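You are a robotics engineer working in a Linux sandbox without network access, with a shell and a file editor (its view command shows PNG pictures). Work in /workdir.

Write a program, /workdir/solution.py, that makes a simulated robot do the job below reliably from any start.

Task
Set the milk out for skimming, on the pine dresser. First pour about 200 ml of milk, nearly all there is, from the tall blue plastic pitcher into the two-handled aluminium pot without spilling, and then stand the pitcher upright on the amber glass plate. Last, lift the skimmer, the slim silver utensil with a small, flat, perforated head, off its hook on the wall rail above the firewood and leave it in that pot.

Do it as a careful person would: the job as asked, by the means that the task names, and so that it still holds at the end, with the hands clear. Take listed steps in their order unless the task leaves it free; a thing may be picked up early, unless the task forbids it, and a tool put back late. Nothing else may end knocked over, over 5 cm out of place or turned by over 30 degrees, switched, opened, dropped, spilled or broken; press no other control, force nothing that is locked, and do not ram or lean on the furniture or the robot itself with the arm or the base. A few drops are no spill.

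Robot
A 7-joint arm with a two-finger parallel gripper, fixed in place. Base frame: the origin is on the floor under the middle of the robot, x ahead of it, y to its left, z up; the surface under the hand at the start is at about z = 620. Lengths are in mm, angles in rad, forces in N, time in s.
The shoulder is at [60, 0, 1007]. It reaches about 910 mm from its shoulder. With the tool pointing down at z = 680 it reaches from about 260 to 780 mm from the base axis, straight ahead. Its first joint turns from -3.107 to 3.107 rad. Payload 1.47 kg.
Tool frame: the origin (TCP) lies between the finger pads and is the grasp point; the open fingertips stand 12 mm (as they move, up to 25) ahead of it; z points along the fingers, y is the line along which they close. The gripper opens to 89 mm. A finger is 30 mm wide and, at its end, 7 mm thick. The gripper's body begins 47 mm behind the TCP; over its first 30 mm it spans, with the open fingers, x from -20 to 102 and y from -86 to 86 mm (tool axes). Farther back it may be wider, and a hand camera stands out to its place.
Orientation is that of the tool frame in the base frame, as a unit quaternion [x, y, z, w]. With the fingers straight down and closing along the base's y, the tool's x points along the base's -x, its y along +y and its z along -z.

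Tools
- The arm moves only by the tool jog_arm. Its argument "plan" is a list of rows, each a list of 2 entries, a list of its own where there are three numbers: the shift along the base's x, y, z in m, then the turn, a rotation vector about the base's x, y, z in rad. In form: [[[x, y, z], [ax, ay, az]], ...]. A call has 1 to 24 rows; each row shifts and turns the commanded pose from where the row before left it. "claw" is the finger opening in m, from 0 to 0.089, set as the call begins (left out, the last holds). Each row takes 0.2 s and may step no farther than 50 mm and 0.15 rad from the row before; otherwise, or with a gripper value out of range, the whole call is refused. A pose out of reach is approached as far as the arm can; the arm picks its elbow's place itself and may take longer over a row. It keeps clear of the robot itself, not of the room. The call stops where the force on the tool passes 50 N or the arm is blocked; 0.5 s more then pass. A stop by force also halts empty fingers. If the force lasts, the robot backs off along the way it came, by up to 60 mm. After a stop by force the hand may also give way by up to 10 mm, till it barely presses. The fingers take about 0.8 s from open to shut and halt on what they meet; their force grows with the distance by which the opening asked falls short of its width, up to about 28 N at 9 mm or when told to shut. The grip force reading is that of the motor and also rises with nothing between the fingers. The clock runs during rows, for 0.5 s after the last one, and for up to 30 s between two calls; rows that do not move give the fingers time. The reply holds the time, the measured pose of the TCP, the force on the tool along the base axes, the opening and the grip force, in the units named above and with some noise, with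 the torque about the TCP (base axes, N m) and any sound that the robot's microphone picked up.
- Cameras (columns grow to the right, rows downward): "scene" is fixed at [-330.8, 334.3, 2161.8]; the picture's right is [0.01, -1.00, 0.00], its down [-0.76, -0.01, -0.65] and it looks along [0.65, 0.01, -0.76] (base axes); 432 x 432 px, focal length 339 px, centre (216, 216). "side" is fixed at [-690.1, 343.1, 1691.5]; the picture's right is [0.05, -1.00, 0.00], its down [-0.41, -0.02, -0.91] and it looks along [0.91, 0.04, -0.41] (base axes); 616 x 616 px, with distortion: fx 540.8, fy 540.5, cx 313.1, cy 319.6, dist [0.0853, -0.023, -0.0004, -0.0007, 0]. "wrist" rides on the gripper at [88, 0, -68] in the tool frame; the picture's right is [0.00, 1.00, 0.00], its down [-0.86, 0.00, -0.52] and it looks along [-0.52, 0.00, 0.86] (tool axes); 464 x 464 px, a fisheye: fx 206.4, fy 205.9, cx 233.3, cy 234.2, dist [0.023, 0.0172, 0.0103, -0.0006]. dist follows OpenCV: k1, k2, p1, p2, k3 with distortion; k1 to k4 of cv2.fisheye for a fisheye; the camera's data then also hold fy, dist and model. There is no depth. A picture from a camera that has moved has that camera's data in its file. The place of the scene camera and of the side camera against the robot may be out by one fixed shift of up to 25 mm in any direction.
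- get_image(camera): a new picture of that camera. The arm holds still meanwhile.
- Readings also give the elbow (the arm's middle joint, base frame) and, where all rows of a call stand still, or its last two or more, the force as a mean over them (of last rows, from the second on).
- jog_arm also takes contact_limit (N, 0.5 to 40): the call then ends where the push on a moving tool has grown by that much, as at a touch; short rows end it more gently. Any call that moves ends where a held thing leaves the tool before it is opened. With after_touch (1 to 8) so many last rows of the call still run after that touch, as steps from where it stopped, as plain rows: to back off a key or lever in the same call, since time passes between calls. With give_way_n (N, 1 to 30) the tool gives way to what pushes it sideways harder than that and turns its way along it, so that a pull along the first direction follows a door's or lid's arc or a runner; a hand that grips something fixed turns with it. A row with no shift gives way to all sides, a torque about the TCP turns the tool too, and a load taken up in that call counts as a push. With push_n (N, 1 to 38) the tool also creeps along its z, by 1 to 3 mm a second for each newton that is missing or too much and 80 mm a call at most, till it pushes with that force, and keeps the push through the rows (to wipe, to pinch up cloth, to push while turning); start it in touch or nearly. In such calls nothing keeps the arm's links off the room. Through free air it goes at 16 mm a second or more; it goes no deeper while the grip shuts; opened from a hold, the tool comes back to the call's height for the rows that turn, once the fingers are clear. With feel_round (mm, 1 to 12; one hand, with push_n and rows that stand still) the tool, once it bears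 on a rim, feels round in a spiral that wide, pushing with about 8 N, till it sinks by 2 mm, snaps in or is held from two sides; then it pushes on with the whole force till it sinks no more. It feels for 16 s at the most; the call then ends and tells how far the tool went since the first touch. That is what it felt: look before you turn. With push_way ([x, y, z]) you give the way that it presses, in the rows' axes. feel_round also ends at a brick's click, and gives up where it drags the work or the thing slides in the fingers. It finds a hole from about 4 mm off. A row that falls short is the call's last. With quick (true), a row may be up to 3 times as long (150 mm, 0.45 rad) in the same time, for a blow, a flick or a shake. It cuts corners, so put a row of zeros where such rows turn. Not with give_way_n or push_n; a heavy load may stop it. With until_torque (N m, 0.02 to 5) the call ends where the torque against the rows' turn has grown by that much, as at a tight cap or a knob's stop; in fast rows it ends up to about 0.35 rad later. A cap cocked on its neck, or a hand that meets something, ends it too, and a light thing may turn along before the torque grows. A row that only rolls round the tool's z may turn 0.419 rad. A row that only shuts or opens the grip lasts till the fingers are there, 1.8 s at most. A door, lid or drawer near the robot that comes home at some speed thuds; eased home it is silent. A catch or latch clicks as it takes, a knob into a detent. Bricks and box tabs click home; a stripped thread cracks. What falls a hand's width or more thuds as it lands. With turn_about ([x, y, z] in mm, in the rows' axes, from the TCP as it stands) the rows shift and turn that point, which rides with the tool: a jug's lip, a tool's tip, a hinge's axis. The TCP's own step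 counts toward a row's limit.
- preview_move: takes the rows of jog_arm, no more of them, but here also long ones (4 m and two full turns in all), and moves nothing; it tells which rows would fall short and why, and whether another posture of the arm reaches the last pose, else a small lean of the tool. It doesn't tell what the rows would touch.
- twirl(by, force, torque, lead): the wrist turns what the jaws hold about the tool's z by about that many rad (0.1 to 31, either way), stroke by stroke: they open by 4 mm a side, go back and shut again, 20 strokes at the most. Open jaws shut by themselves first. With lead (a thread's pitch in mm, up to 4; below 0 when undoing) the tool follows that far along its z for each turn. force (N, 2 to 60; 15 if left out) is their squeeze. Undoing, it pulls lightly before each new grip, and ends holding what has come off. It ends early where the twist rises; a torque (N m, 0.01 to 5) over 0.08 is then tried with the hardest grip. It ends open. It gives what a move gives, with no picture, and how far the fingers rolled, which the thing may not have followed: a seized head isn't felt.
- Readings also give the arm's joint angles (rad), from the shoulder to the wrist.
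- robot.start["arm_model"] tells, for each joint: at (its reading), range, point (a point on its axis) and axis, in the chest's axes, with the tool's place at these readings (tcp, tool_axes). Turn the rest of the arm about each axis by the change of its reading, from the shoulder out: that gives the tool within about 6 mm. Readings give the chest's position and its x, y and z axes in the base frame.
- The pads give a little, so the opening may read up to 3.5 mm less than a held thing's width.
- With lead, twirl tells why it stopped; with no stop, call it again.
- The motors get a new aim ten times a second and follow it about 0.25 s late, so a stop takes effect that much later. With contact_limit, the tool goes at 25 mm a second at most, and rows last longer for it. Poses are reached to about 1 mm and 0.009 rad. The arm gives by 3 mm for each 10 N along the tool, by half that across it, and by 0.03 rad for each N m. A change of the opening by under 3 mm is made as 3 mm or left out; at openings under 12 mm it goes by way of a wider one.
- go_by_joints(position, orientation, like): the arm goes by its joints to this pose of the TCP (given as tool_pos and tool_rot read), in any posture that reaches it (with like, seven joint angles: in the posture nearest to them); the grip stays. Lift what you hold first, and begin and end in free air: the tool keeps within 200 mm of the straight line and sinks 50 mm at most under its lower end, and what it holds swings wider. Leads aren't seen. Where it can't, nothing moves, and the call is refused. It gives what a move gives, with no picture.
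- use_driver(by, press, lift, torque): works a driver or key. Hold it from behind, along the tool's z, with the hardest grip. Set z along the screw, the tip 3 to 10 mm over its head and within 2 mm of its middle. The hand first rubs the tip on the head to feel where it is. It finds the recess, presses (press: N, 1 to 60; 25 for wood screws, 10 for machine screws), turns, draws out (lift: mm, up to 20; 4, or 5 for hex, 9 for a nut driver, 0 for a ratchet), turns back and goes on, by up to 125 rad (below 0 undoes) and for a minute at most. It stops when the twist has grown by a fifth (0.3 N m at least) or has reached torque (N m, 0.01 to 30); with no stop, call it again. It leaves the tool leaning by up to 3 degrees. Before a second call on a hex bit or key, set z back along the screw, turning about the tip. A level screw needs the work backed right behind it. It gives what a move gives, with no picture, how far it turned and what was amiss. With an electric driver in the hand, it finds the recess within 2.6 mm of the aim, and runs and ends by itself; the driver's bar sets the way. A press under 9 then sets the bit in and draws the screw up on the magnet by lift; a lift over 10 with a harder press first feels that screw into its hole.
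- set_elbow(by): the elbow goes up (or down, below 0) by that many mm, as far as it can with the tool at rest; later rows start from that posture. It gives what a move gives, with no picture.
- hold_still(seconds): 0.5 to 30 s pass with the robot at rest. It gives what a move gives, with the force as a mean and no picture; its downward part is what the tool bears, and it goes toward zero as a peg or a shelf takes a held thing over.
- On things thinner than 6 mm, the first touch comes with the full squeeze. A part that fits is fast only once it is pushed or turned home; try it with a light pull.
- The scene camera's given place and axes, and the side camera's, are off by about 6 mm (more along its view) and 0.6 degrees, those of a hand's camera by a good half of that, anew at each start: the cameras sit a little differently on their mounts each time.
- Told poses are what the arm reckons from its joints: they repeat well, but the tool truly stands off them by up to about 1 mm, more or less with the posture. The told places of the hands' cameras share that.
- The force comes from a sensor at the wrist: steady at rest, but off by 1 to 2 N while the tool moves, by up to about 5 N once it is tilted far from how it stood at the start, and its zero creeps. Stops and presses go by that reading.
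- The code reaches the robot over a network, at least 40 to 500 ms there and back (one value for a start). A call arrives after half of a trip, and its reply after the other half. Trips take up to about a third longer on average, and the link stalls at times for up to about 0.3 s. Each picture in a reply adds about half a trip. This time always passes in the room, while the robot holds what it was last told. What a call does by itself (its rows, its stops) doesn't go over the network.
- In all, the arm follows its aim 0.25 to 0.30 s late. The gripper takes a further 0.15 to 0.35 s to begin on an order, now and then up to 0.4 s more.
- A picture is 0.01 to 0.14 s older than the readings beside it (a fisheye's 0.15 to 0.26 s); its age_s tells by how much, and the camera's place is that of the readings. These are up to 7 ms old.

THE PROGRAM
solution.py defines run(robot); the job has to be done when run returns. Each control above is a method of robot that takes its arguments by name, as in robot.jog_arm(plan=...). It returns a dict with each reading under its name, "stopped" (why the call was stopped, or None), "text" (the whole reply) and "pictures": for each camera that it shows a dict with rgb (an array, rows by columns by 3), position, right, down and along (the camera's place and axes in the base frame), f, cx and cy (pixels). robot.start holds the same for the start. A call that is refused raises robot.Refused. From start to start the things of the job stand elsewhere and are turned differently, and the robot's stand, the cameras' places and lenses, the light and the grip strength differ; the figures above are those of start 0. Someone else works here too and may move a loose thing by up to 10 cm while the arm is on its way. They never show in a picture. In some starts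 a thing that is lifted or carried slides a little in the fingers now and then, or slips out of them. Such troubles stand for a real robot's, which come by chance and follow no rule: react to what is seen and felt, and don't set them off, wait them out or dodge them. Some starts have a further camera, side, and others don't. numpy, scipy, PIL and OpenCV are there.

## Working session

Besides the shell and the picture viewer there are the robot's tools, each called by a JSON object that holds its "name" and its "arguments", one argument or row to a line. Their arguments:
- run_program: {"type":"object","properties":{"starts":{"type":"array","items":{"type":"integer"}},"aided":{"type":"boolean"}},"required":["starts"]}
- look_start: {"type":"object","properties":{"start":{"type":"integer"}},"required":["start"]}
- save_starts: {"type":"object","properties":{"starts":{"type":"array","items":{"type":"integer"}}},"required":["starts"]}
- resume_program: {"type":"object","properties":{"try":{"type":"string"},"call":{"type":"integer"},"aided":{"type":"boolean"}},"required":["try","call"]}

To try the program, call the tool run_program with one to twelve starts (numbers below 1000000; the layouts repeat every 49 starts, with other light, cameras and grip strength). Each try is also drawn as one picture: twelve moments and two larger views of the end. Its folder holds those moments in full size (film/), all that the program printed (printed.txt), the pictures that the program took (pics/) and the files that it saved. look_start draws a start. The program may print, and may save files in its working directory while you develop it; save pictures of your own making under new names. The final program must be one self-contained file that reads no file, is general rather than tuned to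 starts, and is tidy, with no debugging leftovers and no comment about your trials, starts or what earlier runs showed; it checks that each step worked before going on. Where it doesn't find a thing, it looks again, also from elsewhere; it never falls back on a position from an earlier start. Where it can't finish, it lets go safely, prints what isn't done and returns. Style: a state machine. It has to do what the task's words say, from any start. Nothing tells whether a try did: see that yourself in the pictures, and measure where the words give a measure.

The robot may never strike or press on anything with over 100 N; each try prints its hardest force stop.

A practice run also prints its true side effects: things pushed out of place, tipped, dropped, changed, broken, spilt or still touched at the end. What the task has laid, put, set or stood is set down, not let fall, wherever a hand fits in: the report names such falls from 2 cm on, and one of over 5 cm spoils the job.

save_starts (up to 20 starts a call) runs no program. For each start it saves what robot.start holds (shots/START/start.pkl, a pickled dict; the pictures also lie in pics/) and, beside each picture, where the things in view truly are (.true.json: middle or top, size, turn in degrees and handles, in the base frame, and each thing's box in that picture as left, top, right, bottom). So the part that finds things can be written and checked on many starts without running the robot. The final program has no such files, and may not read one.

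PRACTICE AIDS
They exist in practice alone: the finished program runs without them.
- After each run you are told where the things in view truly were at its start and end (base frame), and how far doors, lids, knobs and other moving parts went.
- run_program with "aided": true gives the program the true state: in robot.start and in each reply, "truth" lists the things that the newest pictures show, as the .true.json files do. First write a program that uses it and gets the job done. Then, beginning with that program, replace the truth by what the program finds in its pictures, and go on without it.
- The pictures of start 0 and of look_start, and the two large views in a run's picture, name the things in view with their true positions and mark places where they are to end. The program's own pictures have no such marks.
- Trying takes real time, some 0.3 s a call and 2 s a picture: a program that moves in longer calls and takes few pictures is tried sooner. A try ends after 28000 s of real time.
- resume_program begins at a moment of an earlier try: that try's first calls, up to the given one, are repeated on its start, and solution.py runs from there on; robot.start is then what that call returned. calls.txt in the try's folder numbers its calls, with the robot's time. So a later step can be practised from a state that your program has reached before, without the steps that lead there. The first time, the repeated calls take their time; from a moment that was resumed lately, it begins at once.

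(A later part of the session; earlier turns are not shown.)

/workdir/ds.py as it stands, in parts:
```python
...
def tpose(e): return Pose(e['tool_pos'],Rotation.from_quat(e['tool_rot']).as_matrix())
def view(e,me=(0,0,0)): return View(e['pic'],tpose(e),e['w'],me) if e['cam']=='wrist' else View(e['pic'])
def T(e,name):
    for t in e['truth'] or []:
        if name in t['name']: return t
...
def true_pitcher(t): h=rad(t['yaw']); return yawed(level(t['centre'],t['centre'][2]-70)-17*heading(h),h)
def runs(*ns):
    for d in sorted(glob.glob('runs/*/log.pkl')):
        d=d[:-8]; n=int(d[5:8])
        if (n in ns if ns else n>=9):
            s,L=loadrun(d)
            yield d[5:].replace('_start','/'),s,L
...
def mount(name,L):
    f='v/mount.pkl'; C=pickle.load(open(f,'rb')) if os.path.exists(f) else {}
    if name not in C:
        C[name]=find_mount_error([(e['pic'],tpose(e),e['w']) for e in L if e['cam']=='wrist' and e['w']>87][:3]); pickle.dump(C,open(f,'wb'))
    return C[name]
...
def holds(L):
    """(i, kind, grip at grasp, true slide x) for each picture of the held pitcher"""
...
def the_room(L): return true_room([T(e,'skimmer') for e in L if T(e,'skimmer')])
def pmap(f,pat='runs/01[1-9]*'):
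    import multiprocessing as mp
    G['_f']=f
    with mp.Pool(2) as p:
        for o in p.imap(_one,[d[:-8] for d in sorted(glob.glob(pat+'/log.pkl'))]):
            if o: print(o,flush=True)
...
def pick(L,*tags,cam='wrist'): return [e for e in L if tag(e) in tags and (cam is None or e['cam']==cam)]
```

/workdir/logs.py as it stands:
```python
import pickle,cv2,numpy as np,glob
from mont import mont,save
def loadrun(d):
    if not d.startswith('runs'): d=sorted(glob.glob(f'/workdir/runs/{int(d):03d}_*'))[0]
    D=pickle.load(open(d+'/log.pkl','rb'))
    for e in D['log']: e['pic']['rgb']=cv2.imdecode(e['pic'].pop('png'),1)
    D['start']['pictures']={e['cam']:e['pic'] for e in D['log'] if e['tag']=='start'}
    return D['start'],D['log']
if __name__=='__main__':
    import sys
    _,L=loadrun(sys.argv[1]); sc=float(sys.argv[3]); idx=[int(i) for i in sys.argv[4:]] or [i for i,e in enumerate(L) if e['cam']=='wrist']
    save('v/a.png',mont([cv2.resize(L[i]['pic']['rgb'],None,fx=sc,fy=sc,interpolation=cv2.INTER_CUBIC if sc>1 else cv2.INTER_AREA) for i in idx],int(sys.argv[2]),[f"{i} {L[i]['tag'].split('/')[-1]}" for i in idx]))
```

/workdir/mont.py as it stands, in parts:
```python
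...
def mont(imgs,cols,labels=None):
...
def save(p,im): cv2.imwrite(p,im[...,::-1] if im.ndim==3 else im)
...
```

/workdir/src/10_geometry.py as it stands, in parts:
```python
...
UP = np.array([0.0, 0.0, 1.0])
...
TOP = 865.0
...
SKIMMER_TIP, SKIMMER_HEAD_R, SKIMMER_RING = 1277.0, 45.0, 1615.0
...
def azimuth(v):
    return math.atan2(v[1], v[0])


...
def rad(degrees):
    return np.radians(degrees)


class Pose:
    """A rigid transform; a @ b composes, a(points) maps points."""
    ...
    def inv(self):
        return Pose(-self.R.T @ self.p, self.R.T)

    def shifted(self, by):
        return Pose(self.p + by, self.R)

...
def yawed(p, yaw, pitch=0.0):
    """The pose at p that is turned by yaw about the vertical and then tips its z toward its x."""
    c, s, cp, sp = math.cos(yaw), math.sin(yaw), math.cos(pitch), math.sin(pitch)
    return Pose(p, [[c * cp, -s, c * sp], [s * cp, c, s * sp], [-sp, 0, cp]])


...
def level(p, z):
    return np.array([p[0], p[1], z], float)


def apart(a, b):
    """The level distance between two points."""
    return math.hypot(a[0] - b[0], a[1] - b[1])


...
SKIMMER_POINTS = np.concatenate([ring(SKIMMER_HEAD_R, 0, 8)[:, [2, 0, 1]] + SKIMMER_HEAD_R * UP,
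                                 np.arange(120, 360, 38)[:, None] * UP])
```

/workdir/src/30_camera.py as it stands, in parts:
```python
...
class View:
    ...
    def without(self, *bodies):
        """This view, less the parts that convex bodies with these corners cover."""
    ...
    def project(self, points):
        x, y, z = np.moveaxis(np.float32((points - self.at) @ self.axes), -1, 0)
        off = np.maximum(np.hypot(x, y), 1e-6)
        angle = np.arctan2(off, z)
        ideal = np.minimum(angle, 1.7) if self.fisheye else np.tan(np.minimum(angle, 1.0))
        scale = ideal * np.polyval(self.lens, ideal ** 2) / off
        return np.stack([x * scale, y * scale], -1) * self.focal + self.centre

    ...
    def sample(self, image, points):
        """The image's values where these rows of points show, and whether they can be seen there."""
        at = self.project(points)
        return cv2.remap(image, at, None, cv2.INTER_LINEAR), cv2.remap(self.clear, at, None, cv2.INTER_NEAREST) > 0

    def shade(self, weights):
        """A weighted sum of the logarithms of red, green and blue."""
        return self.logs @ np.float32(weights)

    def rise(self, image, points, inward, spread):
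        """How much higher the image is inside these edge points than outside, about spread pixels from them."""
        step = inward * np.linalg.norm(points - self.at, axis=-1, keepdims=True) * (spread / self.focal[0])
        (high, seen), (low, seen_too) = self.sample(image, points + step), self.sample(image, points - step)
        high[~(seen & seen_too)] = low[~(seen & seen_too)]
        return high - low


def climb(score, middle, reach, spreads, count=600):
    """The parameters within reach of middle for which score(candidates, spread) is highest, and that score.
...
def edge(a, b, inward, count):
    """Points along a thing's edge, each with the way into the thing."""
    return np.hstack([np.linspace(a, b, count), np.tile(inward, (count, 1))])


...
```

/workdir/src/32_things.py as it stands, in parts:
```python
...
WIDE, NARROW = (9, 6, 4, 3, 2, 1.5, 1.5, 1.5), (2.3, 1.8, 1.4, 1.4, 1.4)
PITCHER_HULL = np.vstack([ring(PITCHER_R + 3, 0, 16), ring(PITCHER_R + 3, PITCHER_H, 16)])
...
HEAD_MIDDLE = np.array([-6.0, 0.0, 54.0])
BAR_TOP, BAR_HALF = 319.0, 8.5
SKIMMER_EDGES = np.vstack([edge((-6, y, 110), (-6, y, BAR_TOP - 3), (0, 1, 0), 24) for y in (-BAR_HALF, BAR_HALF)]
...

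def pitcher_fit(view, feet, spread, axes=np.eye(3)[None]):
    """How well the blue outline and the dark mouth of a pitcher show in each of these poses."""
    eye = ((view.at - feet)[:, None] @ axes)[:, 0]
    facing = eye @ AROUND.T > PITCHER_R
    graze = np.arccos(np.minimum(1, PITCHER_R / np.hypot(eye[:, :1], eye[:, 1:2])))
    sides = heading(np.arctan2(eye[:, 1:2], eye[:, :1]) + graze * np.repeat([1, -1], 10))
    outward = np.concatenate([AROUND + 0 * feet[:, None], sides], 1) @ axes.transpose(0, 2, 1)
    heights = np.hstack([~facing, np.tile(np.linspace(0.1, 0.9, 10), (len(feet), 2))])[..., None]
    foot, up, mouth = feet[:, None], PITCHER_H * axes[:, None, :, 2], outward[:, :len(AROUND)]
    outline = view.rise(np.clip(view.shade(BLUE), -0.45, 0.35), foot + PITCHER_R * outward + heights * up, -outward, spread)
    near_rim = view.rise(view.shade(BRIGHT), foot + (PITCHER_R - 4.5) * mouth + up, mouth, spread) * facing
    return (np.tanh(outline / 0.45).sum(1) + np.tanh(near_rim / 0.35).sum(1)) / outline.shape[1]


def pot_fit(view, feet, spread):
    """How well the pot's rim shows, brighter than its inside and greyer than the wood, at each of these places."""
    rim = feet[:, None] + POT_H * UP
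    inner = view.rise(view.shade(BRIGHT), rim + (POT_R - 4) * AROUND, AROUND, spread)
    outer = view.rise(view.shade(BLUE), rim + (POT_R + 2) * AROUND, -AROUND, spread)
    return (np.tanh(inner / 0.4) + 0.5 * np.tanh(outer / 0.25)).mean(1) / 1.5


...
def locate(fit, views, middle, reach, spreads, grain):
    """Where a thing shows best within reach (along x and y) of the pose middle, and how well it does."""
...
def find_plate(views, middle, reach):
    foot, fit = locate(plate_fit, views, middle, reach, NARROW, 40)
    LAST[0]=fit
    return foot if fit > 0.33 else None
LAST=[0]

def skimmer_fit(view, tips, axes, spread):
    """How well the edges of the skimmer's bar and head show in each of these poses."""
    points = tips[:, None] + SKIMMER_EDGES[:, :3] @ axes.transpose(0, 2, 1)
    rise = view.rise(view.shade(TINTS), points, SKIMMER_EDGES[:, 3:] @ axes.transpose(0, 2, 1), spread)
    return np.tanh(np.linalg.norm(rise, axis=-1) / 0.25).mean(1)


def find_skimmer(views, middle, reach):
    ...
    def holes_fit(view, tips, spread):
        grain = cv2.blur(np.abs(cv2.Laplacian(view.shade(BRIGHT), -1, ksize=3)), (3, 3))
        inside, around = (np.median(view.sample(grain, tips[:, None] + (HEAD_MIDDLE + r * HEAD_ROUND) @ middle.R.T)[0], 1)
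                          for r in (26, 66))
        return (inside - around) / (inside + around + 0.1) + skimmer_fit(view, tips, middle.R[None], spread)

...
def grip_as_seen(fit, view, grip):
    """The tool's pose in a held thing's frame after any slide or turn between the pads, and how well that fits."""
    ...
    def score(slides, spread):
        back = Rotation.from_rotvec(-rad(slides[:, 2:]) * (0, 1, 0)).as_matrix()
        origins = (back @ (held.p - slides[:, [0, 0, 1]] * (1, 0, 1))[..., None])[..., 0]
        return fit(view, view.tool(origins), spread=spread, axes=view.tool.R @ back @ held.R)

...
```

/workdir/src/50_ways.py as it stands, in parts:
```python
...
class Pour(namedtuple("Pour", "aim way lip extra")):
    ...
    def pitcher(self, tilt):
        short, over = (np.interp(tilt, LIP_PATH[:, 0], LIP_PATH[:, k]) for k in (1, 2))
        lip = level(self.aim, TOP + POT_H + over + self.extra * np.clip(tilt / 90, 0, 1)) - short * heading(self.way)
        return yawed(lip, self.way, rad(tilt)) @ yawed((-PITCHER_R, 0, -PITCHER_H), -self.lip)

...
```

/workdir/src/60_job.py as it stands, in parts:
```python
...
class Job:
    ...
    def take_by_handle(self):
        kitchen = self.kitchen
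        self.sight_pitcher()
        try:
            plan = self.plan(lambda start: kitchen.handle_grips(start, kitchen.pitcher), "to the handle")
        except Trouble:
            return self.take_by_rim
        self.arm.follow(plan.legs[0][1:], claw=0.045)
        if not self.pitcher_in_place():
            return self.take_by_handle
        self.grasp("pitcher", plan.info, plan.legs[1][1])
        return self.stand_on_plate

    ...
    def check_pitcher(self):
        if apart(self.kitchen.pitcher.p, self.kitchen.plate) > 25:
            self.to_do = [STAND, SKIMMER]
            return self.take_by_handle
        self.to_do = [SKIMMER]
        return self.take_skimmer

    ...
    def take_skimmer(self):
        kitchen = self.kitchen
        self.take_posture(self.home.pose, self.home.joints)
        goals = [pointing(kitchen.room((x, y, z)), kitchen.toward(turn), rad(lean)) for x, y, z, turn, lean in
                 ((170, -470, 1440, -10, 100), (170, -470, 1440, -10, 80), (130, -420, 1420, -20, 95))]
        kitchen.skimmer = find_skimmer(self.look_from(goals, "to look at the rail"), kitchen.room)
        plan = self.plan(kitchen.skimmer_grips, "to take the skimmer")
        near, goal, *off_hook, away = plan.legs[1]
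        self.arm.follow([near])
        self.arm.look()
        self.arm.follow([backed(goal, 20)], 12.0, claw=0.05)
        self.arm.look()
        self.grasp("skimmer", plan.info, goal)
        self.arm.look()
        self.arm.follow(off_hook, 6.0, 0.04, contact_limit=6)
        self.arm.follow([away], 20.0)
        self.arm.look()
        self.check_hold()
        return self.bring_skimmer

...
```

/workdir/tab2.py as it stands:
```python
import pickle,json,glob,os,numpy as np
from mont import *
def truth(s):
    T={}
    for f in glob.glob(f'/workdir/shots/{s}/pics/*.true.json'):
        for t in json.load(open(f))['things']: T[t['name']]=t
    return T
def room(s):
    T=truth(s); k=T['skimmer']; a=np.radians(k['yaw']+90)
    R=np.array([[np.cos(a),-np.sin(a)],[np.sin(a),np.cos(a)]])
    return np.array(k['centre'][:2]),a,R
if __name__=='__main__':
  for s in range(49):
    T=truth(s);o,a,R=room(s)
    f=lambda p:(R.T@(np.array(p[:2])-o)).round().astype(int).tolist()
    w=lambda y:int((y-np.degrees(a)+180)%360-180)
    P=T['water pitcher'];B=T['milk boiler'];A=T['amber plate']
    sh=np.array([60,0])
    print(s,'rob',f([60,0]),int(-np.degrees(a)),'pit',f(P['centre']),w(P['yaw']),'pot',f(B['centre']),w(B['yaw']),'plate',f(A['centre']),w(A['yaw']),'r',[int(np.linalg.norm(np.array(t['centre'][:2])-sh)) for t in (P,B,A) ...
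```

```bash
cd /workdir && python - <<'E'
s=open('src/32_things.py').read()
s=s.replace("BAR_TOP, BAR_HALF = 319.0, 8.5","BAR_TOP, BAR_HALF = 318.0, 9.0").replace("np.linalg.norm(rise, axis=-1) / 0.25","np.linalg.norm(rise, axis=-1) / 0.45")
s=s.replace("def pitcher_fit(view, feet, spread, axes=np.eye(3)[None]):","def pitcher_fit(view, feet, spread, axes=np.eye(3)[None]):").replace("def skimmer_fit(view, tips, axes, spread):","def skimmer_fit(view, tips, spread, axes):").replace("skimmer_fit(view, tips, middle.R[None], spread)","skimmer_fit(view, tips, spread, middle.R[None])").replace("spread=spread, axes=view","spread, view")
s+='''

def aligned(view, room, pitcher, pot):
    """A fixed camera's view, with the camera's place set right by the things that it shows."""
    def score(errors, spread):
        edges = view.rise(view.shade(WOOD), room(ROOM_EDGES[-66:, :3]) - errors[:, None], ROOM_EDGES[-66:, 3:] @ room.R.T, spread)
        return (np.tanh(edges / 0.3).mean(1) + pitcher_fit(view, pitcher.p - errors, spread) / 2
                + pot_fit(view, pot.p - errors, spread))

    return climb(score, np.zeros(3), np.full(3, 50.0), (3, 2, 1.5, 1.0, 1.0))[0]
'''
open('src/32_things.py','w').write(s)
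E
cat > t1.py <<'E'
from ds import *
def f(n,L,me):
    room=the_room(L); t0=time.time(); o=''
    def d(a,b): return ' none' if a is None else str(np.round(((getattr(a,'p',a)-b)@room.R)[:2]).astype(int).tolist()).replace(' ','')
    P=true_pitcher(T(L[0],'pitcher')); pot=Pose(level(T(L[0],'boiler')['centre'],TOP),room.R)
    for cam in('scene','side'):
        es=[e for e in L if e['cam']==cam]; err=aligned(view(es[0]),room,P,pot); o+=f"{cam}{np.round(err)}"
        for e in es[:2]:
            v=view(e); v.at+=err; p,ft=locate(pot_fit,[v],pot,(110,110),(1.6,1.3,1.,1.),30); o+=f" {d(p,pot.p)} {ft:.2f}/{locate(pot_fit,[v],pot,(8,8),(1.,1.),30)[1]:.2f}"
        o+=' | '
    o+='\n        '
    for e in pick(L,'bring_skimmer')[:-2]:
        p,ft=locate(pot_fit,[view(e,me)],pot,(110,110),NARROW,30); o+=f" {d(p,pot.p)} {ft:.2f}"
    H=[h for h in holds(L) if 'stand_on_plate' in L[h[0]]['tag']][-2:]; o+=' plate'
    for i,kind,grip,x,Pp in H:
        c=level(T(L[i],'plate')['centre'],TOP); p=find_plate([view(L[i],me).without(Pp(PITCHER_HULL))],Pose(c,room.R),(110,110)); o+=f" {d(p,c)} {LAST[0]:.2f}"
    B=pick(L,'take_skimmer')
    if B:
        o+=' sk'; t=T(B[0],'skimmer'); g=tpose(B[3]); S=yawed(level(t['centre'],SKIMMER_TIP),azimuth(g.R[:,2])); grip=S.inv()@g
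        for e in B[3:]+pick(L,'bring_skimmer')[:-1]:
            g2,ft=grip_as_seen(skimmer_fit,view(e,me),grip); o+=f" {np.linalg.norm(g2.inv()(SKIMMER_POINTS)-grip.inv()(SKIMMER_POINTS),axis=1).max():.0f}/{ft:.2f}"
    return o
pmap(f)
E
OMP_NUM_THREADS=1 python t1.py 2>&1 | tail -32
```

```text
011/0   scene[-18.  -5.  17.] [0,-1] 0.84/0.84 [0,-1] 0.67/0.67 | side[-25. -10.   5.] [1,0] 0.60/0.60 [1,0] 0.55/0.55 | 
         [109,70] 0.01 [0,0] 0.00 plate  none 0.16 [-3,-2] 0.37 sk 86/0.33 45/0.32 9/0.27 53/0.34 53/0.32
011/3   scene[ 10. -16.  14.] [0,-1] 0.84/0.83 [0,-1] 0.63/0.63 | side[16. -6. -7.] [-1,-2] 0.47/0.47 [-1,-1] 0.45/0.45 | 
         [0,0] 0.00 plate  none 0.28 [-2,0] 0.39 sk 46/0.24 46/0.29 39/0.33 40/0.30
011/5   scene[ 4. 15. 19.] [-2,0] 0.83/0.83 [-3,0] 0.69/0.69 | side[ 9. 21. -4.] [0,0] 0.80/0.80 [0,0] 0.69/0.69 | 
         [-4,-1] 0.85 [66,108] 0.07 plate [-3,0] 0.34 [-3,0] 0.45 sk 79/0.21 56/0.22 109/0.22 53/0.19 80/0.19
012/11  scene[  5.  17. -10.] [1,-1] 0.85/0.85 [0,0] 0.33/0.34 | side[-9. 19.  3.] [1,-1] 0.76/0.76 [1,0] 0.65/0.65 | 
         [92,88] 0.03 plate [-2,1] 0.36 [0,0] 0.42 sk 41/0.30 55/0.34 46/0.34 44/0.33
012/12  scene[-21. -13.   3.] [-1,0] 0.75/0.75 | side[-26.  -4.   3.] [0,0] 0.60/0.60 | 
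         plate
012/17  scene[-36.   4. -13.] [0,-1] 0.78/0.78 [0,0] 0.57/0.57 | side[-15.  10.  -1.] [-1,-2] 0.65/0.65 [-2,-2] 0.57/0.57 | 
         [0,0] 0.00 [0,0] 0.00 plate  none 0.16 [0,0] 0.34 sk 58/0.31 62/0.24 69/0.39 60/0.32 18/0.31
012/27  scene[ -3. -11.  20.] [1,-1] 0.82/0.82 [1,0] 0.60/0.60 | side[ 1. -9.  7.] [-1,0] 0.71/0.71 [-2,2] 0.58/0.58 | 
         [0,0] 0.00 [0,0] 0.00 plate [-1,1] 0.46 [0,1] 0.54 sk 55/0.24 86/0.26 71/0.36 29/0.34 76/0.29
012/35  scene[-32.   6.   8.] [-1,0] 0.79/0.79 [-2,1] 0.61/0.61 | side[-26.   0.  -2.] [0,0] 0.61/0.61 [-1,0] 0.56/0.56 | 
         [0,0] 0.00 [0,0] 0.00 plate [-1,-1] 0.40 [-1,1] 0.47 sk 55/0.26 61/0.32 56/0.33 60/0.31 52/0.31
012/40  scene[ 4. 26. -9.] [0,0] 0.86/0.86 [-1,-1] 0.66/0.66 | side[ 4. 23.  3.] [-1,-1] 0.66/0.66 [-1,0] 0.53/0.53 | 
         [0,0] 0.00 plate  none 0.15  none 0.22 sk 73/0.30 72/0.29 48/0.30 38/0.33
012/6   scene[-20.   5.   5.] [-2,0] 0.85/0.85 | side[-19.  -5.  -3.] [-1,0] 0.59/0.59 | 
         plate
012/7   scene[  8. -14.  -1.] [-1,-1] 0.87/0.87 [-1,-1] 0.71/0.71 | side[ 10. -13.   2.] [0,-1] 0.64/0.64 [-1,-1] 0.60/0.60 | 
         [-3,2] 0.53 [97,110] 0.01 plate  none 0.16 [-2,1] 0.38 sk 85/0.23 52/0.22 51/0.26 46/0.26 59/0.28
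012/8   scene[14. -7.  1.] [-2,-1] 0.81/0.81 [-2,-1] 0.64/0.64 | side[ 2. -3. -2.] [0,-2] 0.60/0.60 [0,-2] 0.52/0.52 | 
         [0,0] 0.00 plate  none 0.18 [0,1] 0.42 sk 39/0.25 64/0.28 33/0.32 37/0.31
012/9   scene[19.  8. 17.] [0,-1] 0.83/0.83 [0,-1] 0.36/0.36 | side[ 4. -5.  1.] [0,0] 0.69/0.69 [0,0] 0.61/0.61 | 
         [-2,3] 0.45 [-106,110] 0.02 plate  none 0.17 [0,1] 0.42 sk 59/0.30 64/0.33 58/0.33 35/0.26 67/0.27
```

```bash
cd /workdir && cat > t1.py <<'E'
from ds import *
ims=[]
for n,s,L in runs(12):
    if n not in('012/40','012/17'): continue
    me=mount(n,L); B=pick(L,'take_skimmer'); t=T(B[0],'skimmer'); g=tpose(B[3]); S=yawed(level(t['centre'],SKIMMER_TIP),azimuth(g.R[:,2])); grip=S.inv()@g
    for e in [B[3]]+pick(L,'bring_skimmer')[-3:-1]:
        v=view(e,me); g2,ft=grip_as_seen(skimmer_fit,v,grip); im=e['pic']['rgb'].copy(); im[v.clear==0]//=2
        for gg,c in((grip,(0,255,0)),(g2,(255,0,0))):
            for u in v.project((v.tool@gg.inv())(SKIMMER_EDGES[:,:3])): cv2.circle(im,tuple(u.round().astype(int).tolist()),1,c,-1)
        P=v.tool@grip.inv(); print(grip.p,ft,skimmer_fit(v,P.p[None],1.5,P.R[None]))
        ims.append(im[:400,70:400])
save('v/a.png',cv2.resize(mont(ims,3),None,fx=1.2,fy=1.2))
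E
python t1.py
```

```text
[ -8.   -0.4 183.9] 0.30975455 [0.1]
[ -8.   -0.4 183.9] 0.3236289 [0.2]
[ -8.   -0.4 183.9] 0.31140256 [0.1]
[ -7.4   0.5 196.3] 0.3061187 [0.3]
[ -7.4   0.5 196.3] 0.31490383 [0.2]
[ -7.4   0.5 196.3] 0.31661928 [0.1]
```

View /workdir/v/a.png

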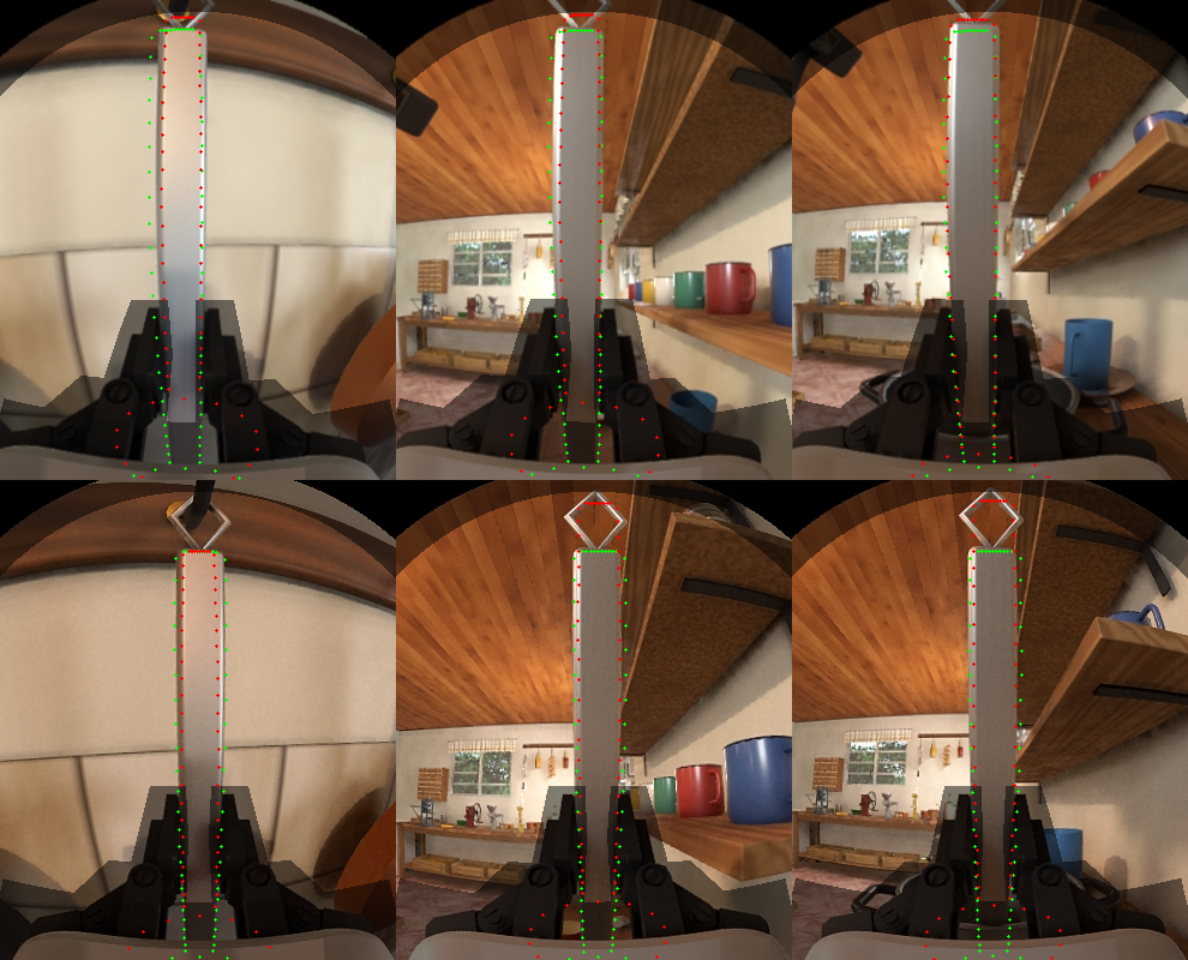

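```bash
cd /workdir && cat > t1.py <<'E'
from ds import *
ims=[]
for n,s,L in runs(11,12):
    B=pick(L,'take_skimmer')
    if not B: continue
    me=mount(n,L); t=T(B[0],'skimmer'); g=tpose(B[3]); S=yawed(level(t['centre'],SKIMMER_TIP),azimuth(g.R[:,2])); grip=S.inv()@g; grip.p[1]=0
    for e in [B[4],pick(L,'bring_skimmer')[-3]]:
        v=view(e,me); ys=np.arange(15,-15,-.5); zs=np.arange(355,190,-.5); P=(v.tool@grip.inv())(np.stack(np.broadcast_arrays(-6,ys[None],zs[:,None]),-1))
        im=v.sample(e['pic']['rgb'],P)[0]; im[-8:,[14,46]]=(0,255,0); im[74,:6]=(0,255,0); ims.append(im)
    print(n,grip.p[2].round(),np.degrees(np.arccos(-grip.R[2,2])).round(),end='; ')
save('v/a.png',mont(ims,22))
E
python t1.py
```

```text
011/0 184.0 104.0; 011/3 221.0 96.0; 011/5 186.0 88.0; 012/11 209.0 104.0; 012/17 184.0 104.0; 012/27 184.0 104.0; 012/35 185.0 104.0; 012/40 196.0 104.0; 012/7 220.0 104.0; 012/8 196.0 104.0; 012/9 209.0 104.0; 
```

View /workdir/v/a.png

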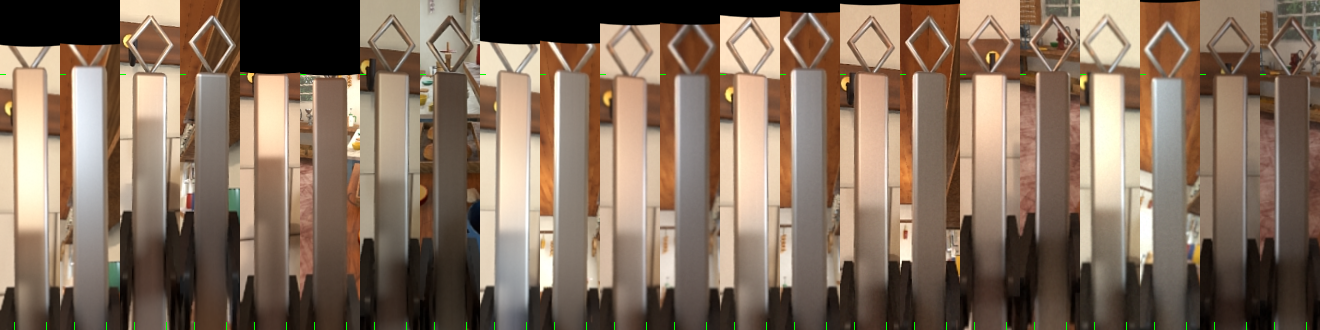

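```bash
cd /workdir && cat > t1.py <<'E'
from ds import *
def mk(hs,ntop=12,ringw=True):
    E=[edge((-6,s*h,170),(-6,s*h,315),(0,1,0),k) for h,k in hs for s in(1,-1)]+[edge((-6,-6,318),(-6,6,318),(0,0,1),ntop)]
    return np.vstack(E)
def fit(E,sc,view,tips,spread,axes):
    A=axes.transpose(0,2,1); rise=view.rise(view.shade(TINTS),tips[:,None]+E[:,:3]@A,E[:,3:]@A,spread); return np.tanh(np.linalg.norm(rise,axis=-1)/sc).mean(1)
def seen(fit,view,grip,spreads):
    held=grip.inv()
    def score(x,spread):
        back=Rotation.from_rotvec(-rad(x[:,3:])@np.eye(3)[1:]).as_matrix()
        o=(back@(held.p-x[:,:3])[...,None])[...,0]
        return fit(view,view.tool(o),spread,view.tool.R@back@held.R)
    x,b=climb(score,np.array([0,0,0,0,0.]),np.array([40,2,12,25,1.]),spreads,900)
    return grip@yawed(x[:3]*(1,0,1),0,rad(x[3])),b,x
V={'a':(mk([(8.3,24)]),.45,(12,9,6,4,3,3,2.5,2.5)),'b':(mk([(8.3,24),(6.4,10)]),.45,(12,9,6,4,3,2,1.5,1.5)),'c':(mk([(8.3,24)]),.45,(12,9,7,5,5,4,4,4))}
def f(n,L,me):
    B=pick(L,'take_skimmer')
    if not B: return
    t=T(B[0],'skimmer'); g=tpose(B[3]); S=yawed(level(t['centre'],SKIMMER_TIP),azimuth(g.R[:,2])); grip=S.inv()@g; grip.p[1]=0; o=''
    for k,(E,sc,sp) in V.items():
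        for e in B[4:]+pick(L,'bring_skimmer')[-3:-1]:
            g2,ft,x=seen(partial(fit,E,sc),view(e,me),grip,sp); o+=f" {np.linalg.norm(g2.inv().p-grip.inv().p):.0f}/{ft:.2f}"
        o+=' |'
    return o
pmap(f)
E
OMP_NUM_THREADS=1 python t1.py
```

```text
011/0    70/0.63 57/0.72 59/0.69 | 72/0.44 53/0.48 57/0.47 | 53/0.68 70/0.82 79/0.81 |
011/3    44/0.52 75/0.58 62/0.55 | 74/0.43 64/0.40 84/0.39 | 31/0.51 57/0.63 60/0.64 |
011/5    44/0.41 32/0.40 39/0.41 | 44/0.33 37/0.28 43/0.30 | 81/0.46 39/0.43 20/0.44 |
012/11   90/0.57 106/0.52 58/0.61 | 83/0.47 96/0.37 58/0.48 | 61/0.58 72/0.57 52/0.64 |
012/17   20/0.50 44/0.68 79/0.66 | 72/0.35 77/0.46 69/0.44 | 70/0.56 53/0.76 60/0.77 |
012/27   79/0.53 76/0.61 69/0.61 | 88/0.36 84/0.42 76/0.41 | 75/0.60 67/0.72 69/0.71 |
012/35   71/0.56 47/0.63 86/0.63 | 87/0.41 81/0.42 74/0.41 | 73/0.61 64/0.70 73/0.73 |
012/40   80/0.56 55/0.70 57/0.73 | 52/0.49 60/0.54 83/0.39 | 54/0.62 49/0.76 49/0.77 |
012/7    55/0.57 58/0.51 61/0.53 | 89/0.43 47/0.39 44/0.39 | 54/0.55 51/0.54 54/0.57 |
012/8    77/0.59 101/0.52 99/0.55 | 92/0.39 77/0.36 102/0.34 | 96/0.64 98/0.63 99/0.65 |
012/9    57/0.62 45/0.59 71/0.55 | 93/0.46 57/0.43 87/0.41 | 65/0.61 51/0.57 77/0.60 |
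```

```bash
cd /workdir && cat > t1.py <<'E'
from ds import *
def seen(view,grip,hs,sc,spreads):
    def score(x,spread):
        R=view.tool.R@Rotation.from_rotvec(-rad(x[:,2:])@np.eye(3)[1:]).as_matrix()@grip.R.T
        pads=view.tool((0,0,8))+x[:,1:2]*view.tool.R[:,1]; length=318-grip((0,0,8))[2]-x[:,:1]
        def ed(y,z,way):
            P=np.stack(np.broadcast_arrays(-6.,y,z),-1)@R.transpose(0,2,1)+pads[:,None]
            r=np.linalg.norm(view.rise(view.shade(TINTS),P,R[:,None,:,way],spread),axis=-1)
            return np.tanh(r/sc).sum(1)/np.maximum((r>0).sum(1),r.shape[1]/2)
        z=30+(length-33)*np.linspace(0,1,20)
        return sum(w*(ed(h,z,1)+ed(-h,z,1)) for h,w in hs)+.6*ed(np.linspace(-6,6,8),length,2)
    x,b=climb(score,np.array([10,0,0,0.]),np.array([25,2,25,1.]),spreads,600)
    return b,x
V={'a':([(8.3,1)],.45,(9,6,4,3,3,2.5,2.5)),'b':([(8.3,1),(6.4,.4)],.45,(9,6,4,3,2,1.5,1.5)),'c':([(8.3,1)],.8,(9,6,4,3,2,2,2))}
def f(n,L,me):
    B=pick(L,'take_skimmer')
    if not B: return
    t=T(B[0],'skimmer'); g=tpose(B[3]); S=yawed(level(t['centre'],SKIMMER_TIP),azimuth(g.R[:,2])); grip=S.inv()@g; grip.p[1]=0; o=''
    for k,a in V.items():
        for e in B[4:]+pick(L,'bring_skimmer')[-3:-1]:
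            ft,x=seen(view(e,me),grip,*a); o+=f" {x[0]:3.0f},{x[2]:3.0f}/{ft:.1f}"
        o+=' |'
    return o
pmap(f)
E
OMP_NUM_THREADS=1 python t1.py
```

```text
011/0     -7, -0/1.7  -6,  1/2.2  -1, -2/2.2 |  -2, -1/2.1   3, -5/2.5   3, -5/2.4 |  -0, -2/1.2   4, -5/1.7   2, -4/1.7 |
011/3      1, -5/2.0   1, -5/2.1  -1, -1/2.1 |  33,-13/2.1   0, -4/2.1   1, -5/2.0 |   1, -5/1.4  -0, -2/1.6  -1, -1/1.5 |
011/5     35, 25/1.2 -15,  6/1.4  17, -0/1.4 |  35,  5/1.7   3,  0/1.5  -2, -1/1.6 |  34,  5/1.1  -5,  5/0.9  -1, -0/0.9 |
012/11    -8, -3/2.0  -6,  4/1.9  -1,  1/2.0 |  -0,  2/2.4   1, -1/2.1   4, -7/2.2 |   1, -0/1.5   1, -1/1.4  -1,  3/1.4 |
012/17     4, -3/1.6  -2, -1/2.2   1, -3/2.2 |  -1, -0/1.9  -2, -1/2.3   1, -3/2.3 |   1, -1/1.1  -2, -1/1.5   1, -3/1.6 |
012/27     2, -1/1.7   3, -1/2.1   4, -2/2.2 |  -0,  1/2.0   5, -3/2.2   5, -2/2.1 |   2, -1/1.1   3, -2/1.5   5, -2/1.5 |
012/35     4, -4/1.7   0, -2/2.2   3, -4/2.2 |   1, -0/2.1   2, -3/2.3   2, -3/2.2 |   3, -2/1.2   2, -3/1.6   3, -4/1.6 |
012/40     5, -3/2.1   2, -3/2.1   5, -5/2.2 |   1, -0/2.4   2, -2/2.2   2, -3/2.2 |   4, -3/1.5   3, -4/1.5   3, -3/1.6 |
012/7     -9, 12/2.0  -6, -3/1.7 -11, -3/1.8 |  -1,  2/2.0 -12, -1/1.9  -4,  0/2.0 |  -7, 10/1.4  -7, -2/1.2 -12, -3/1.1 |
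012/8     -7,  5/1.9   3, -2/2.1  -3,  4/2.0 |  -7,  6/1.9   4, -2/2.0   4, -3/2.1 |  -9,  6/1.3   3, -2/1.4  -3,  4/1.3 |
012/9      2, -1/1.9  -3,  2/1.7  -3, -3/1.8 |   2, -1/2.4  -2,  1/2.1  -2,  1/2.1 | -12,  1/1.4  -2,  1/1.2  -4, -1/1.2 |
```

```bash
cd /workdir && cat > t1.py <<'E'
from ds import *
ims=[];lab=[]
for n,s,L in runs(11,12):
    B=pick(L,'take_skimmer')
    if not B or n in('012/35','011/0','012/11'): continue
    for e in pick(L,'bring_skimmer',cam='scene')[:1]+pick(L,'bring_skimmer',cam='side')[:1]+pick(L,'bring_skimmer',cam='scene')[1:]:
        v=view(e); c=np.array(T(L[0],'boiler')['centre'])+130*UP; u=v.project(c); h=int(230*v.focal[0]/np.linalg.norm(v.at-c))
        ims.append(cv2.resize(cv2.getRectSubPix(e['pic']['rgb'],(2*h,2*h),tuple(u.tolist())),(220,220),interpolation=cv2.INTER_CUBIC)); lab.append(n[4:])
save('v/a.png',mont(ims,6,lab))
E
python t1.py
```

```text
(no output)
```

View /workdir/v/a.png

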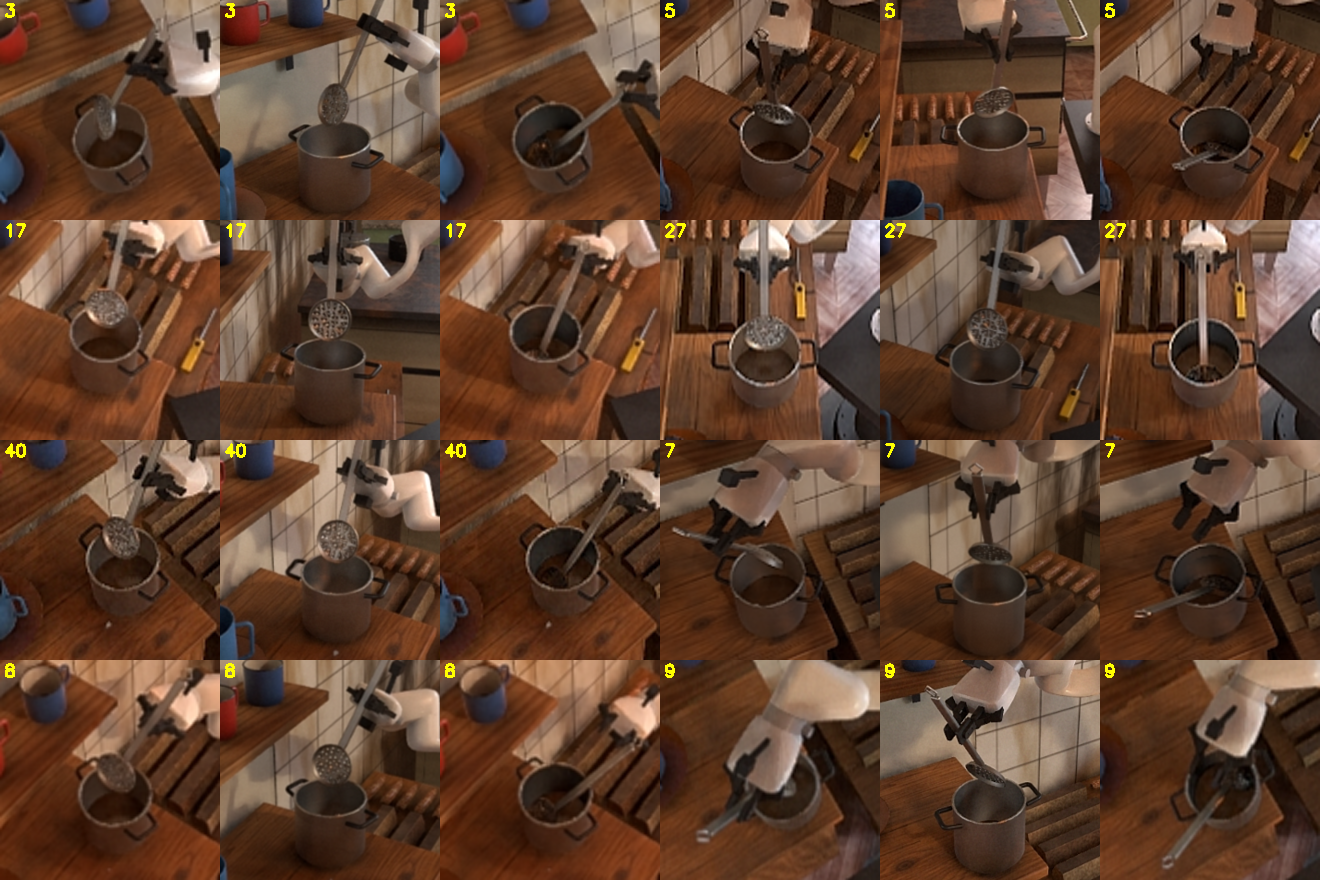

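```bash
cd /workdir && cat > t1.py <<'E'
from ds import *
def seen(view,grip,reach,mid):
    tints=view.shade(TINTS)
    def score(x,spread):
        R=view.tool.R@Rotation.from_rotvec(-rad(x[:,2:])@np.eye(3)[1:]).as_matrix()@grip.R.T
        pads=view.tool((0,0,8))+x[:,1:2]*view.tool.R[:,1]; length=318-grip((0,0,8))[2]-x[:,:1]
        def ed(y,z,way):
            P=np.stack(np.broadcast_arrays(-6.,y,z),-1)@R.transpose(0,2,1)+pads[:,None]
            r=np.linalg.norm(view.rise(tints,P,R[:,None,:,way],spread),axis=-1)
            return np.tanh(r/.45).sum(1)/np.maximum((r>0).sum(1),r.shape[1]/2)
        z=30+(length-33)*np.linspace(0,1,20)
        return sum(w*(ed(h,z,1)+ed(-h,z,1)) for h,w in [(8.3,1),(6.4,.4)])+1.*np.minimum(ed(np.linspace(-7,-3,4),length,2),ed(np.linspace(3,7,4),length,2))
    x,b=climb(score,np.array(mid,float),np.array(reach,float),(9,6,4,3,2,1.5,1.5),600)
    return b,x
def f(n,L,me):
    B=pick(L,'take_skimmer')
    if not B: return
    t=T(B[0],'skimmer'); g=tpose(B[3]); S=yawed(level(t['centre'],SKIMMER_TIP),azimuth(g.R[:,2])); grip=S.inv()@g; grip.p[1]=0; o=''
    pad=Pose((0,0,8))
    for gg in(grip,grip.shifted(-10*UP),grip@pad@yawed((0,0,0),0,rad(10))@pad.inv(),grip@pad@yawed((0,0,0),0,rad(-10))@pad.inv()):
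        for e in B[4:]+pick(L,'bring_skimmer')[-3:-2]:
            v=view(e,me); ft,x=seen(v,gg,(25,2,25,1),(10,0,0,0)); f0,_=seen(v,gg,(3,2,3,1),(0,0,0,0)); o+=f" {x[0]:3.0f},{x[2]:3.0f} +{ft-f0:.1f}"
        o+=' |'
    return o
pmap(f)
E
OMP_NUM_THREADS=1 python t1.py
```

```text
011/0     -2, -1 +0.1   3, -5 +0.1 |   7, -1 +0.3  13, -5 +0.4 |  -2,-11 +0.9   3,-15 +1.6 |  -4,  9 +1.3   3,  5 +1.0 |
011/3     -1,  0 +0.4  -0, -1 +0.0 |  11, -2 +0.2  10, -2 +0.4 |   0, -9 +0.4  -0,-12 +0.7 |  -1, 11 +0.5   0,  6 +0.3 |
011/5     35, 25 +-0.3   3, -0 +0.0 |   2, -1 +0.6  13, -0 +0.0 |  35, 16 +-0.3   4,-10 +0.3 |  32, 15 +0.5   3,  9 +0.3 |
012/11   -13,  2 +-0.1  -0,  1 +-0.1 |  -2,  1 +0.4  12, -2 +0.3 | -12, -9 +1.0  -0, -9 +0.9 | -11, 10 +0.4  -0, 11 +0.3 |
012/17     0, -1 +0.1   3, -3 +-0.0 |   7,  1 +0.2  12, -2 +0.2 |  -0,-10 +1.0   2,-12 +1.1 |   0,  9 +0.9   3,  8 +1.1 |
012/27     1,  0 +-0.0   3, -2 +0.0 |  12,  0 +0.4  13, -2 +0.4 |  -0, -9 +0.7   4,-13 +1.2 |   0, 11 +0.7   3,  9 +0.6 |
012/35     2, -1 +-0.0   3, -4 +-0.1 |  12, -1 +0.3  12, -3 +0.3 |   1,-10 +0.8   2,-14 +1.3 |   1,  9 +0.6   4,  5 +0.3 |
012/40     1, -0 +-0.0   4, -3 +0.1 |  11,  0 +0.3 -10, -1 +0.2 |   2,-11 +1.6   2,-12 +1.0 |   2,  9 +0.7   2,  8 +0.4 |
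012/7     -7,  9 +0.5 -11, -2 +0.0 |   3,  9 +0.7 -15,  0 +0.1 |  -6, -1 +1.4 -13, -9 +0.8 |  -7, 19 +-0.0 -11,  9 +0.4 |
012/8     -8,  6 +-0.1   4, -2 +0.0 |   2,  6 +0.4  14, -2 +0.1 |  -8, -4 +0.8   4,-12 +1.1 |  -9, 16 +0.2   4,  8 +0.4 |
012/9      1,  0 +0.6  -4,  0 +0.0 |  10,  2 +0.0   6,  1 +-0.0 |  -6, -3 +0.8  -4, -9 +0.8 |  -1, 12 +0.7 -13,  7 +0.5 |
```

```bash
cd /workdir && cat > t1.py <<'E'
from ds import *
END=np.vstack([edge((-6,-7,0),(-6,7,0),(0,0,1),10)]+[edge((-6,s*h,-2),(-6,s*h,-14),(0,1,0),3) for s in(1,-1) for h in(8.3,)]
   +[edge((-6,s*2.5,14.5+t*(h-3.5)),(-6,s*(w-1),14.5+t*1.5),(0,s*.8,t*.6),3) for s in(1,-1) for t in(1,-1) for w,h in((11.5,16.5),(8,12))])
def seen(view,grip):
    tints=view.shade(TINTS); rest=318-grip((0,0,8))[2]
    def score(x,spread):
        R=(view.tool.R@Rotation.from_rotvec(-rad(x[:,2:])@np.eye(3)[1:]).as_matrix()@grip.R.T).transpose(0,2,1)
        pads=view.tool((0,0,8))+x[:,1:2]*view.tool.R[:,1]; length=(rest-x[:,0])[:,None,None]
        def ed(P,way):
            r=np.linalg.norm(view.rise(tints,P@R+pads[:,None],way@R,spread),axis=-1)
            return np.tanh(r/.45).sum(1)/np.maximum((r>0).sum(1),r.shape[1]/2)
        return ed(SIDES[:,:3]*(1,1,0)+(30+(length-33)*SIDES[:,2:3])*UP,SIDES[:,3:])+W*ed(END[:,:3]+length*UP,END[:,3:])-PR*np.hypot(x[:,0],1.5*x[:,2])
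    x,b=climb(score,np.array([10,0,0,0.]),np.array([22,2,25,1.]),(7,5,4,3,2,1.5,1.5,1.5),1000)
    return b,x
SIDES=np.vstack([edge((-6,s*h,0),(-6,s*h,1),(0,1,0),k) for s in(1,-1) for h,k in((8.3,16),(6.4,6))]); W=.8; PR=.004
def f(n,L,me):
    B=pick(L,'take_skimmer')
    if not B: return
    t=T(B[0],'skimmer'); g=tpose(B[3]); S=yawed(level(t['centre'],SKIMMER_TIP),azimuth(g.R[:,2])); grip=S.inv()@g; grip.p[1]=0; o=''
    pad=Pose((0,0,8))
    for gg in(grip,grip.shifted(-15*UP),grip@pad@yawed((0,0,0),0,rad(12))@pad.inv(),grip@pad@yawed((0,0,0),0,rad(-12))@pad.inv()):
        for e in B[4:]+pick(L,'bring_skimmer')[-3:-1]:
            v=view(e,me); ft,x=seen(v,gg); o+=f" {x[0]:3.0f},{x[2]:3.0f}"
        o+=f' {ft:.2f}|'
    return o
pmap(f)
E
OMP_NUM_THREADS=1 python t1.py
```

```text
011/0     -2, -2   3, -4   2, -4 1.28|  11, -0  18, -5  17, -4 1.23|  -3,-13   3,-17   2,-16 1.21|   1, 10   3,  7   3,  7 1.26|
011/3      1, -2  -0, -1  -0, -1 1.28|  16, -2  15, -1  15, -1 1.23|   1,-14  -0,-13  -0,-13 1.21|   1, 10   0, 11  -0, 11 1.23|
011/5     12, -1   4,  2   5, -0 0.75|  14,  4  17,  4  20,  0 0.70|  22, -8   2, -8   5,-12 0.70|   5,  9  18, 12   5, 12 0.70|
012/11     1,  0   1,  0   0,  1 1.18|  16,  0  16,  0  15,  1 1.13|   1,-12   1,-12  -0,-11 1.12|   1, 12   1, 12   0, 12 1.11|
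012/17    -0, -0   1, -1   2, -3 1.21|  15, -0  18, -2  17, -3 1.15|  -0,-12   3,-14   2,-15 1.14|   0, 11   3, 10   3,  8 1.17|
012/27     1,  1   4, -2   3, -1 1.23|  16,  1  19, -2  18, -1 1.17|   1,-11   4,-14   3,-13 1.16|   5, 10   6,  8   5, 10 1.17|
012/35     0,  0   1, -2   1, -2 1.29|  15,  1  16, -2  16, -2 1.24|  -0,-11   1,-14   1,-14 1.22|   1, 12   3,  9   2,  9 1.25|
012/40     3, -2   2, -1   1, -1 1.29|  18, -1  17, -1  16, -1 1.23|   3,-14   2,-13   1,-13 1.22|   3, 10   2, 11   2, 10 1.23|
012/7     -1,  0  -3,  2  -3, -1 1.05|  10,  7  11,  2   1, -1 0.97|  -5, -5  -3,-10  -3,-13 0.98|  -1, 12  -1,  9  -3, 11 0.99|
012/8     -0, -0   3, -1   2, -1 1.20|   9,  4  18, -1  17, -1 1.14|  -7, -6   3,-13   2,-13 1.13|   2, 10   3, 11   2, 11 1.14|
012/9      1, -0   0,  1  -1,  2 1.15|   9,  7  15,  1  14,  2 1.10|  -8, -4   0,-11  -1,-10 1.09|   1, 12  -0, 13  -0, 13 1.07|
```

```bash
cd /workdir
cat > t1.py <<'E'
from ds import *
ims=[];lab=[]
for n,s,L in runs(11,12):
    B=pick(L,'bring_skimmer')
    if not B or n in('012/35','011/0','012/11'): continue
    e=B[-1]; ims.append(cv2.resize(e['pic']['rgb'][:420],None,fx=.66,fy=.66,interpolation=cv2.INTER_AREA)); lab.append(n); t=T(e,'skimmer'); c=np.array(T(e,'boiler')['centre'])
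    print(n,t and (np.array(t['centre'])-c,t['tilt'],t['foot_top_z'],apart(t['centre'],c)))
save('v/a.png',mont(ims,4,lab))
E
python t1.py
```

```text
011/3 (array([-16., -60.,  64.]), 45, [861.0, 1126.0], 62.0966987850401)
011/5 (array([-12.,  60.,  62.]), 48, [868.0, 1116.0], 61.18823416311342)
012/17 (array([ 44., -44.,  64.]), 45, [864.0, 1124.0], 62.22539674441618)
012/27 (array([ 47., -42.,  64.]), 45, [863.0, 1126.0], 63.0317380372777)
012/40 (array([ -1., -62.,  64.]), 45, [861.0, 1126.0], 62.00806399170998)
012/7 (array([-34.,  52.,  62.]), 48, [868.0, 1117.0], 62.12889826803627)
012/8 (array([-38., -50.,  64.]), 45, [862.0, 1126.0], 62.80127387243033)
012/9 (array([-33.,  52.,  63.]), 47, [867.0, 1118.0], 61.587336360651285)
```

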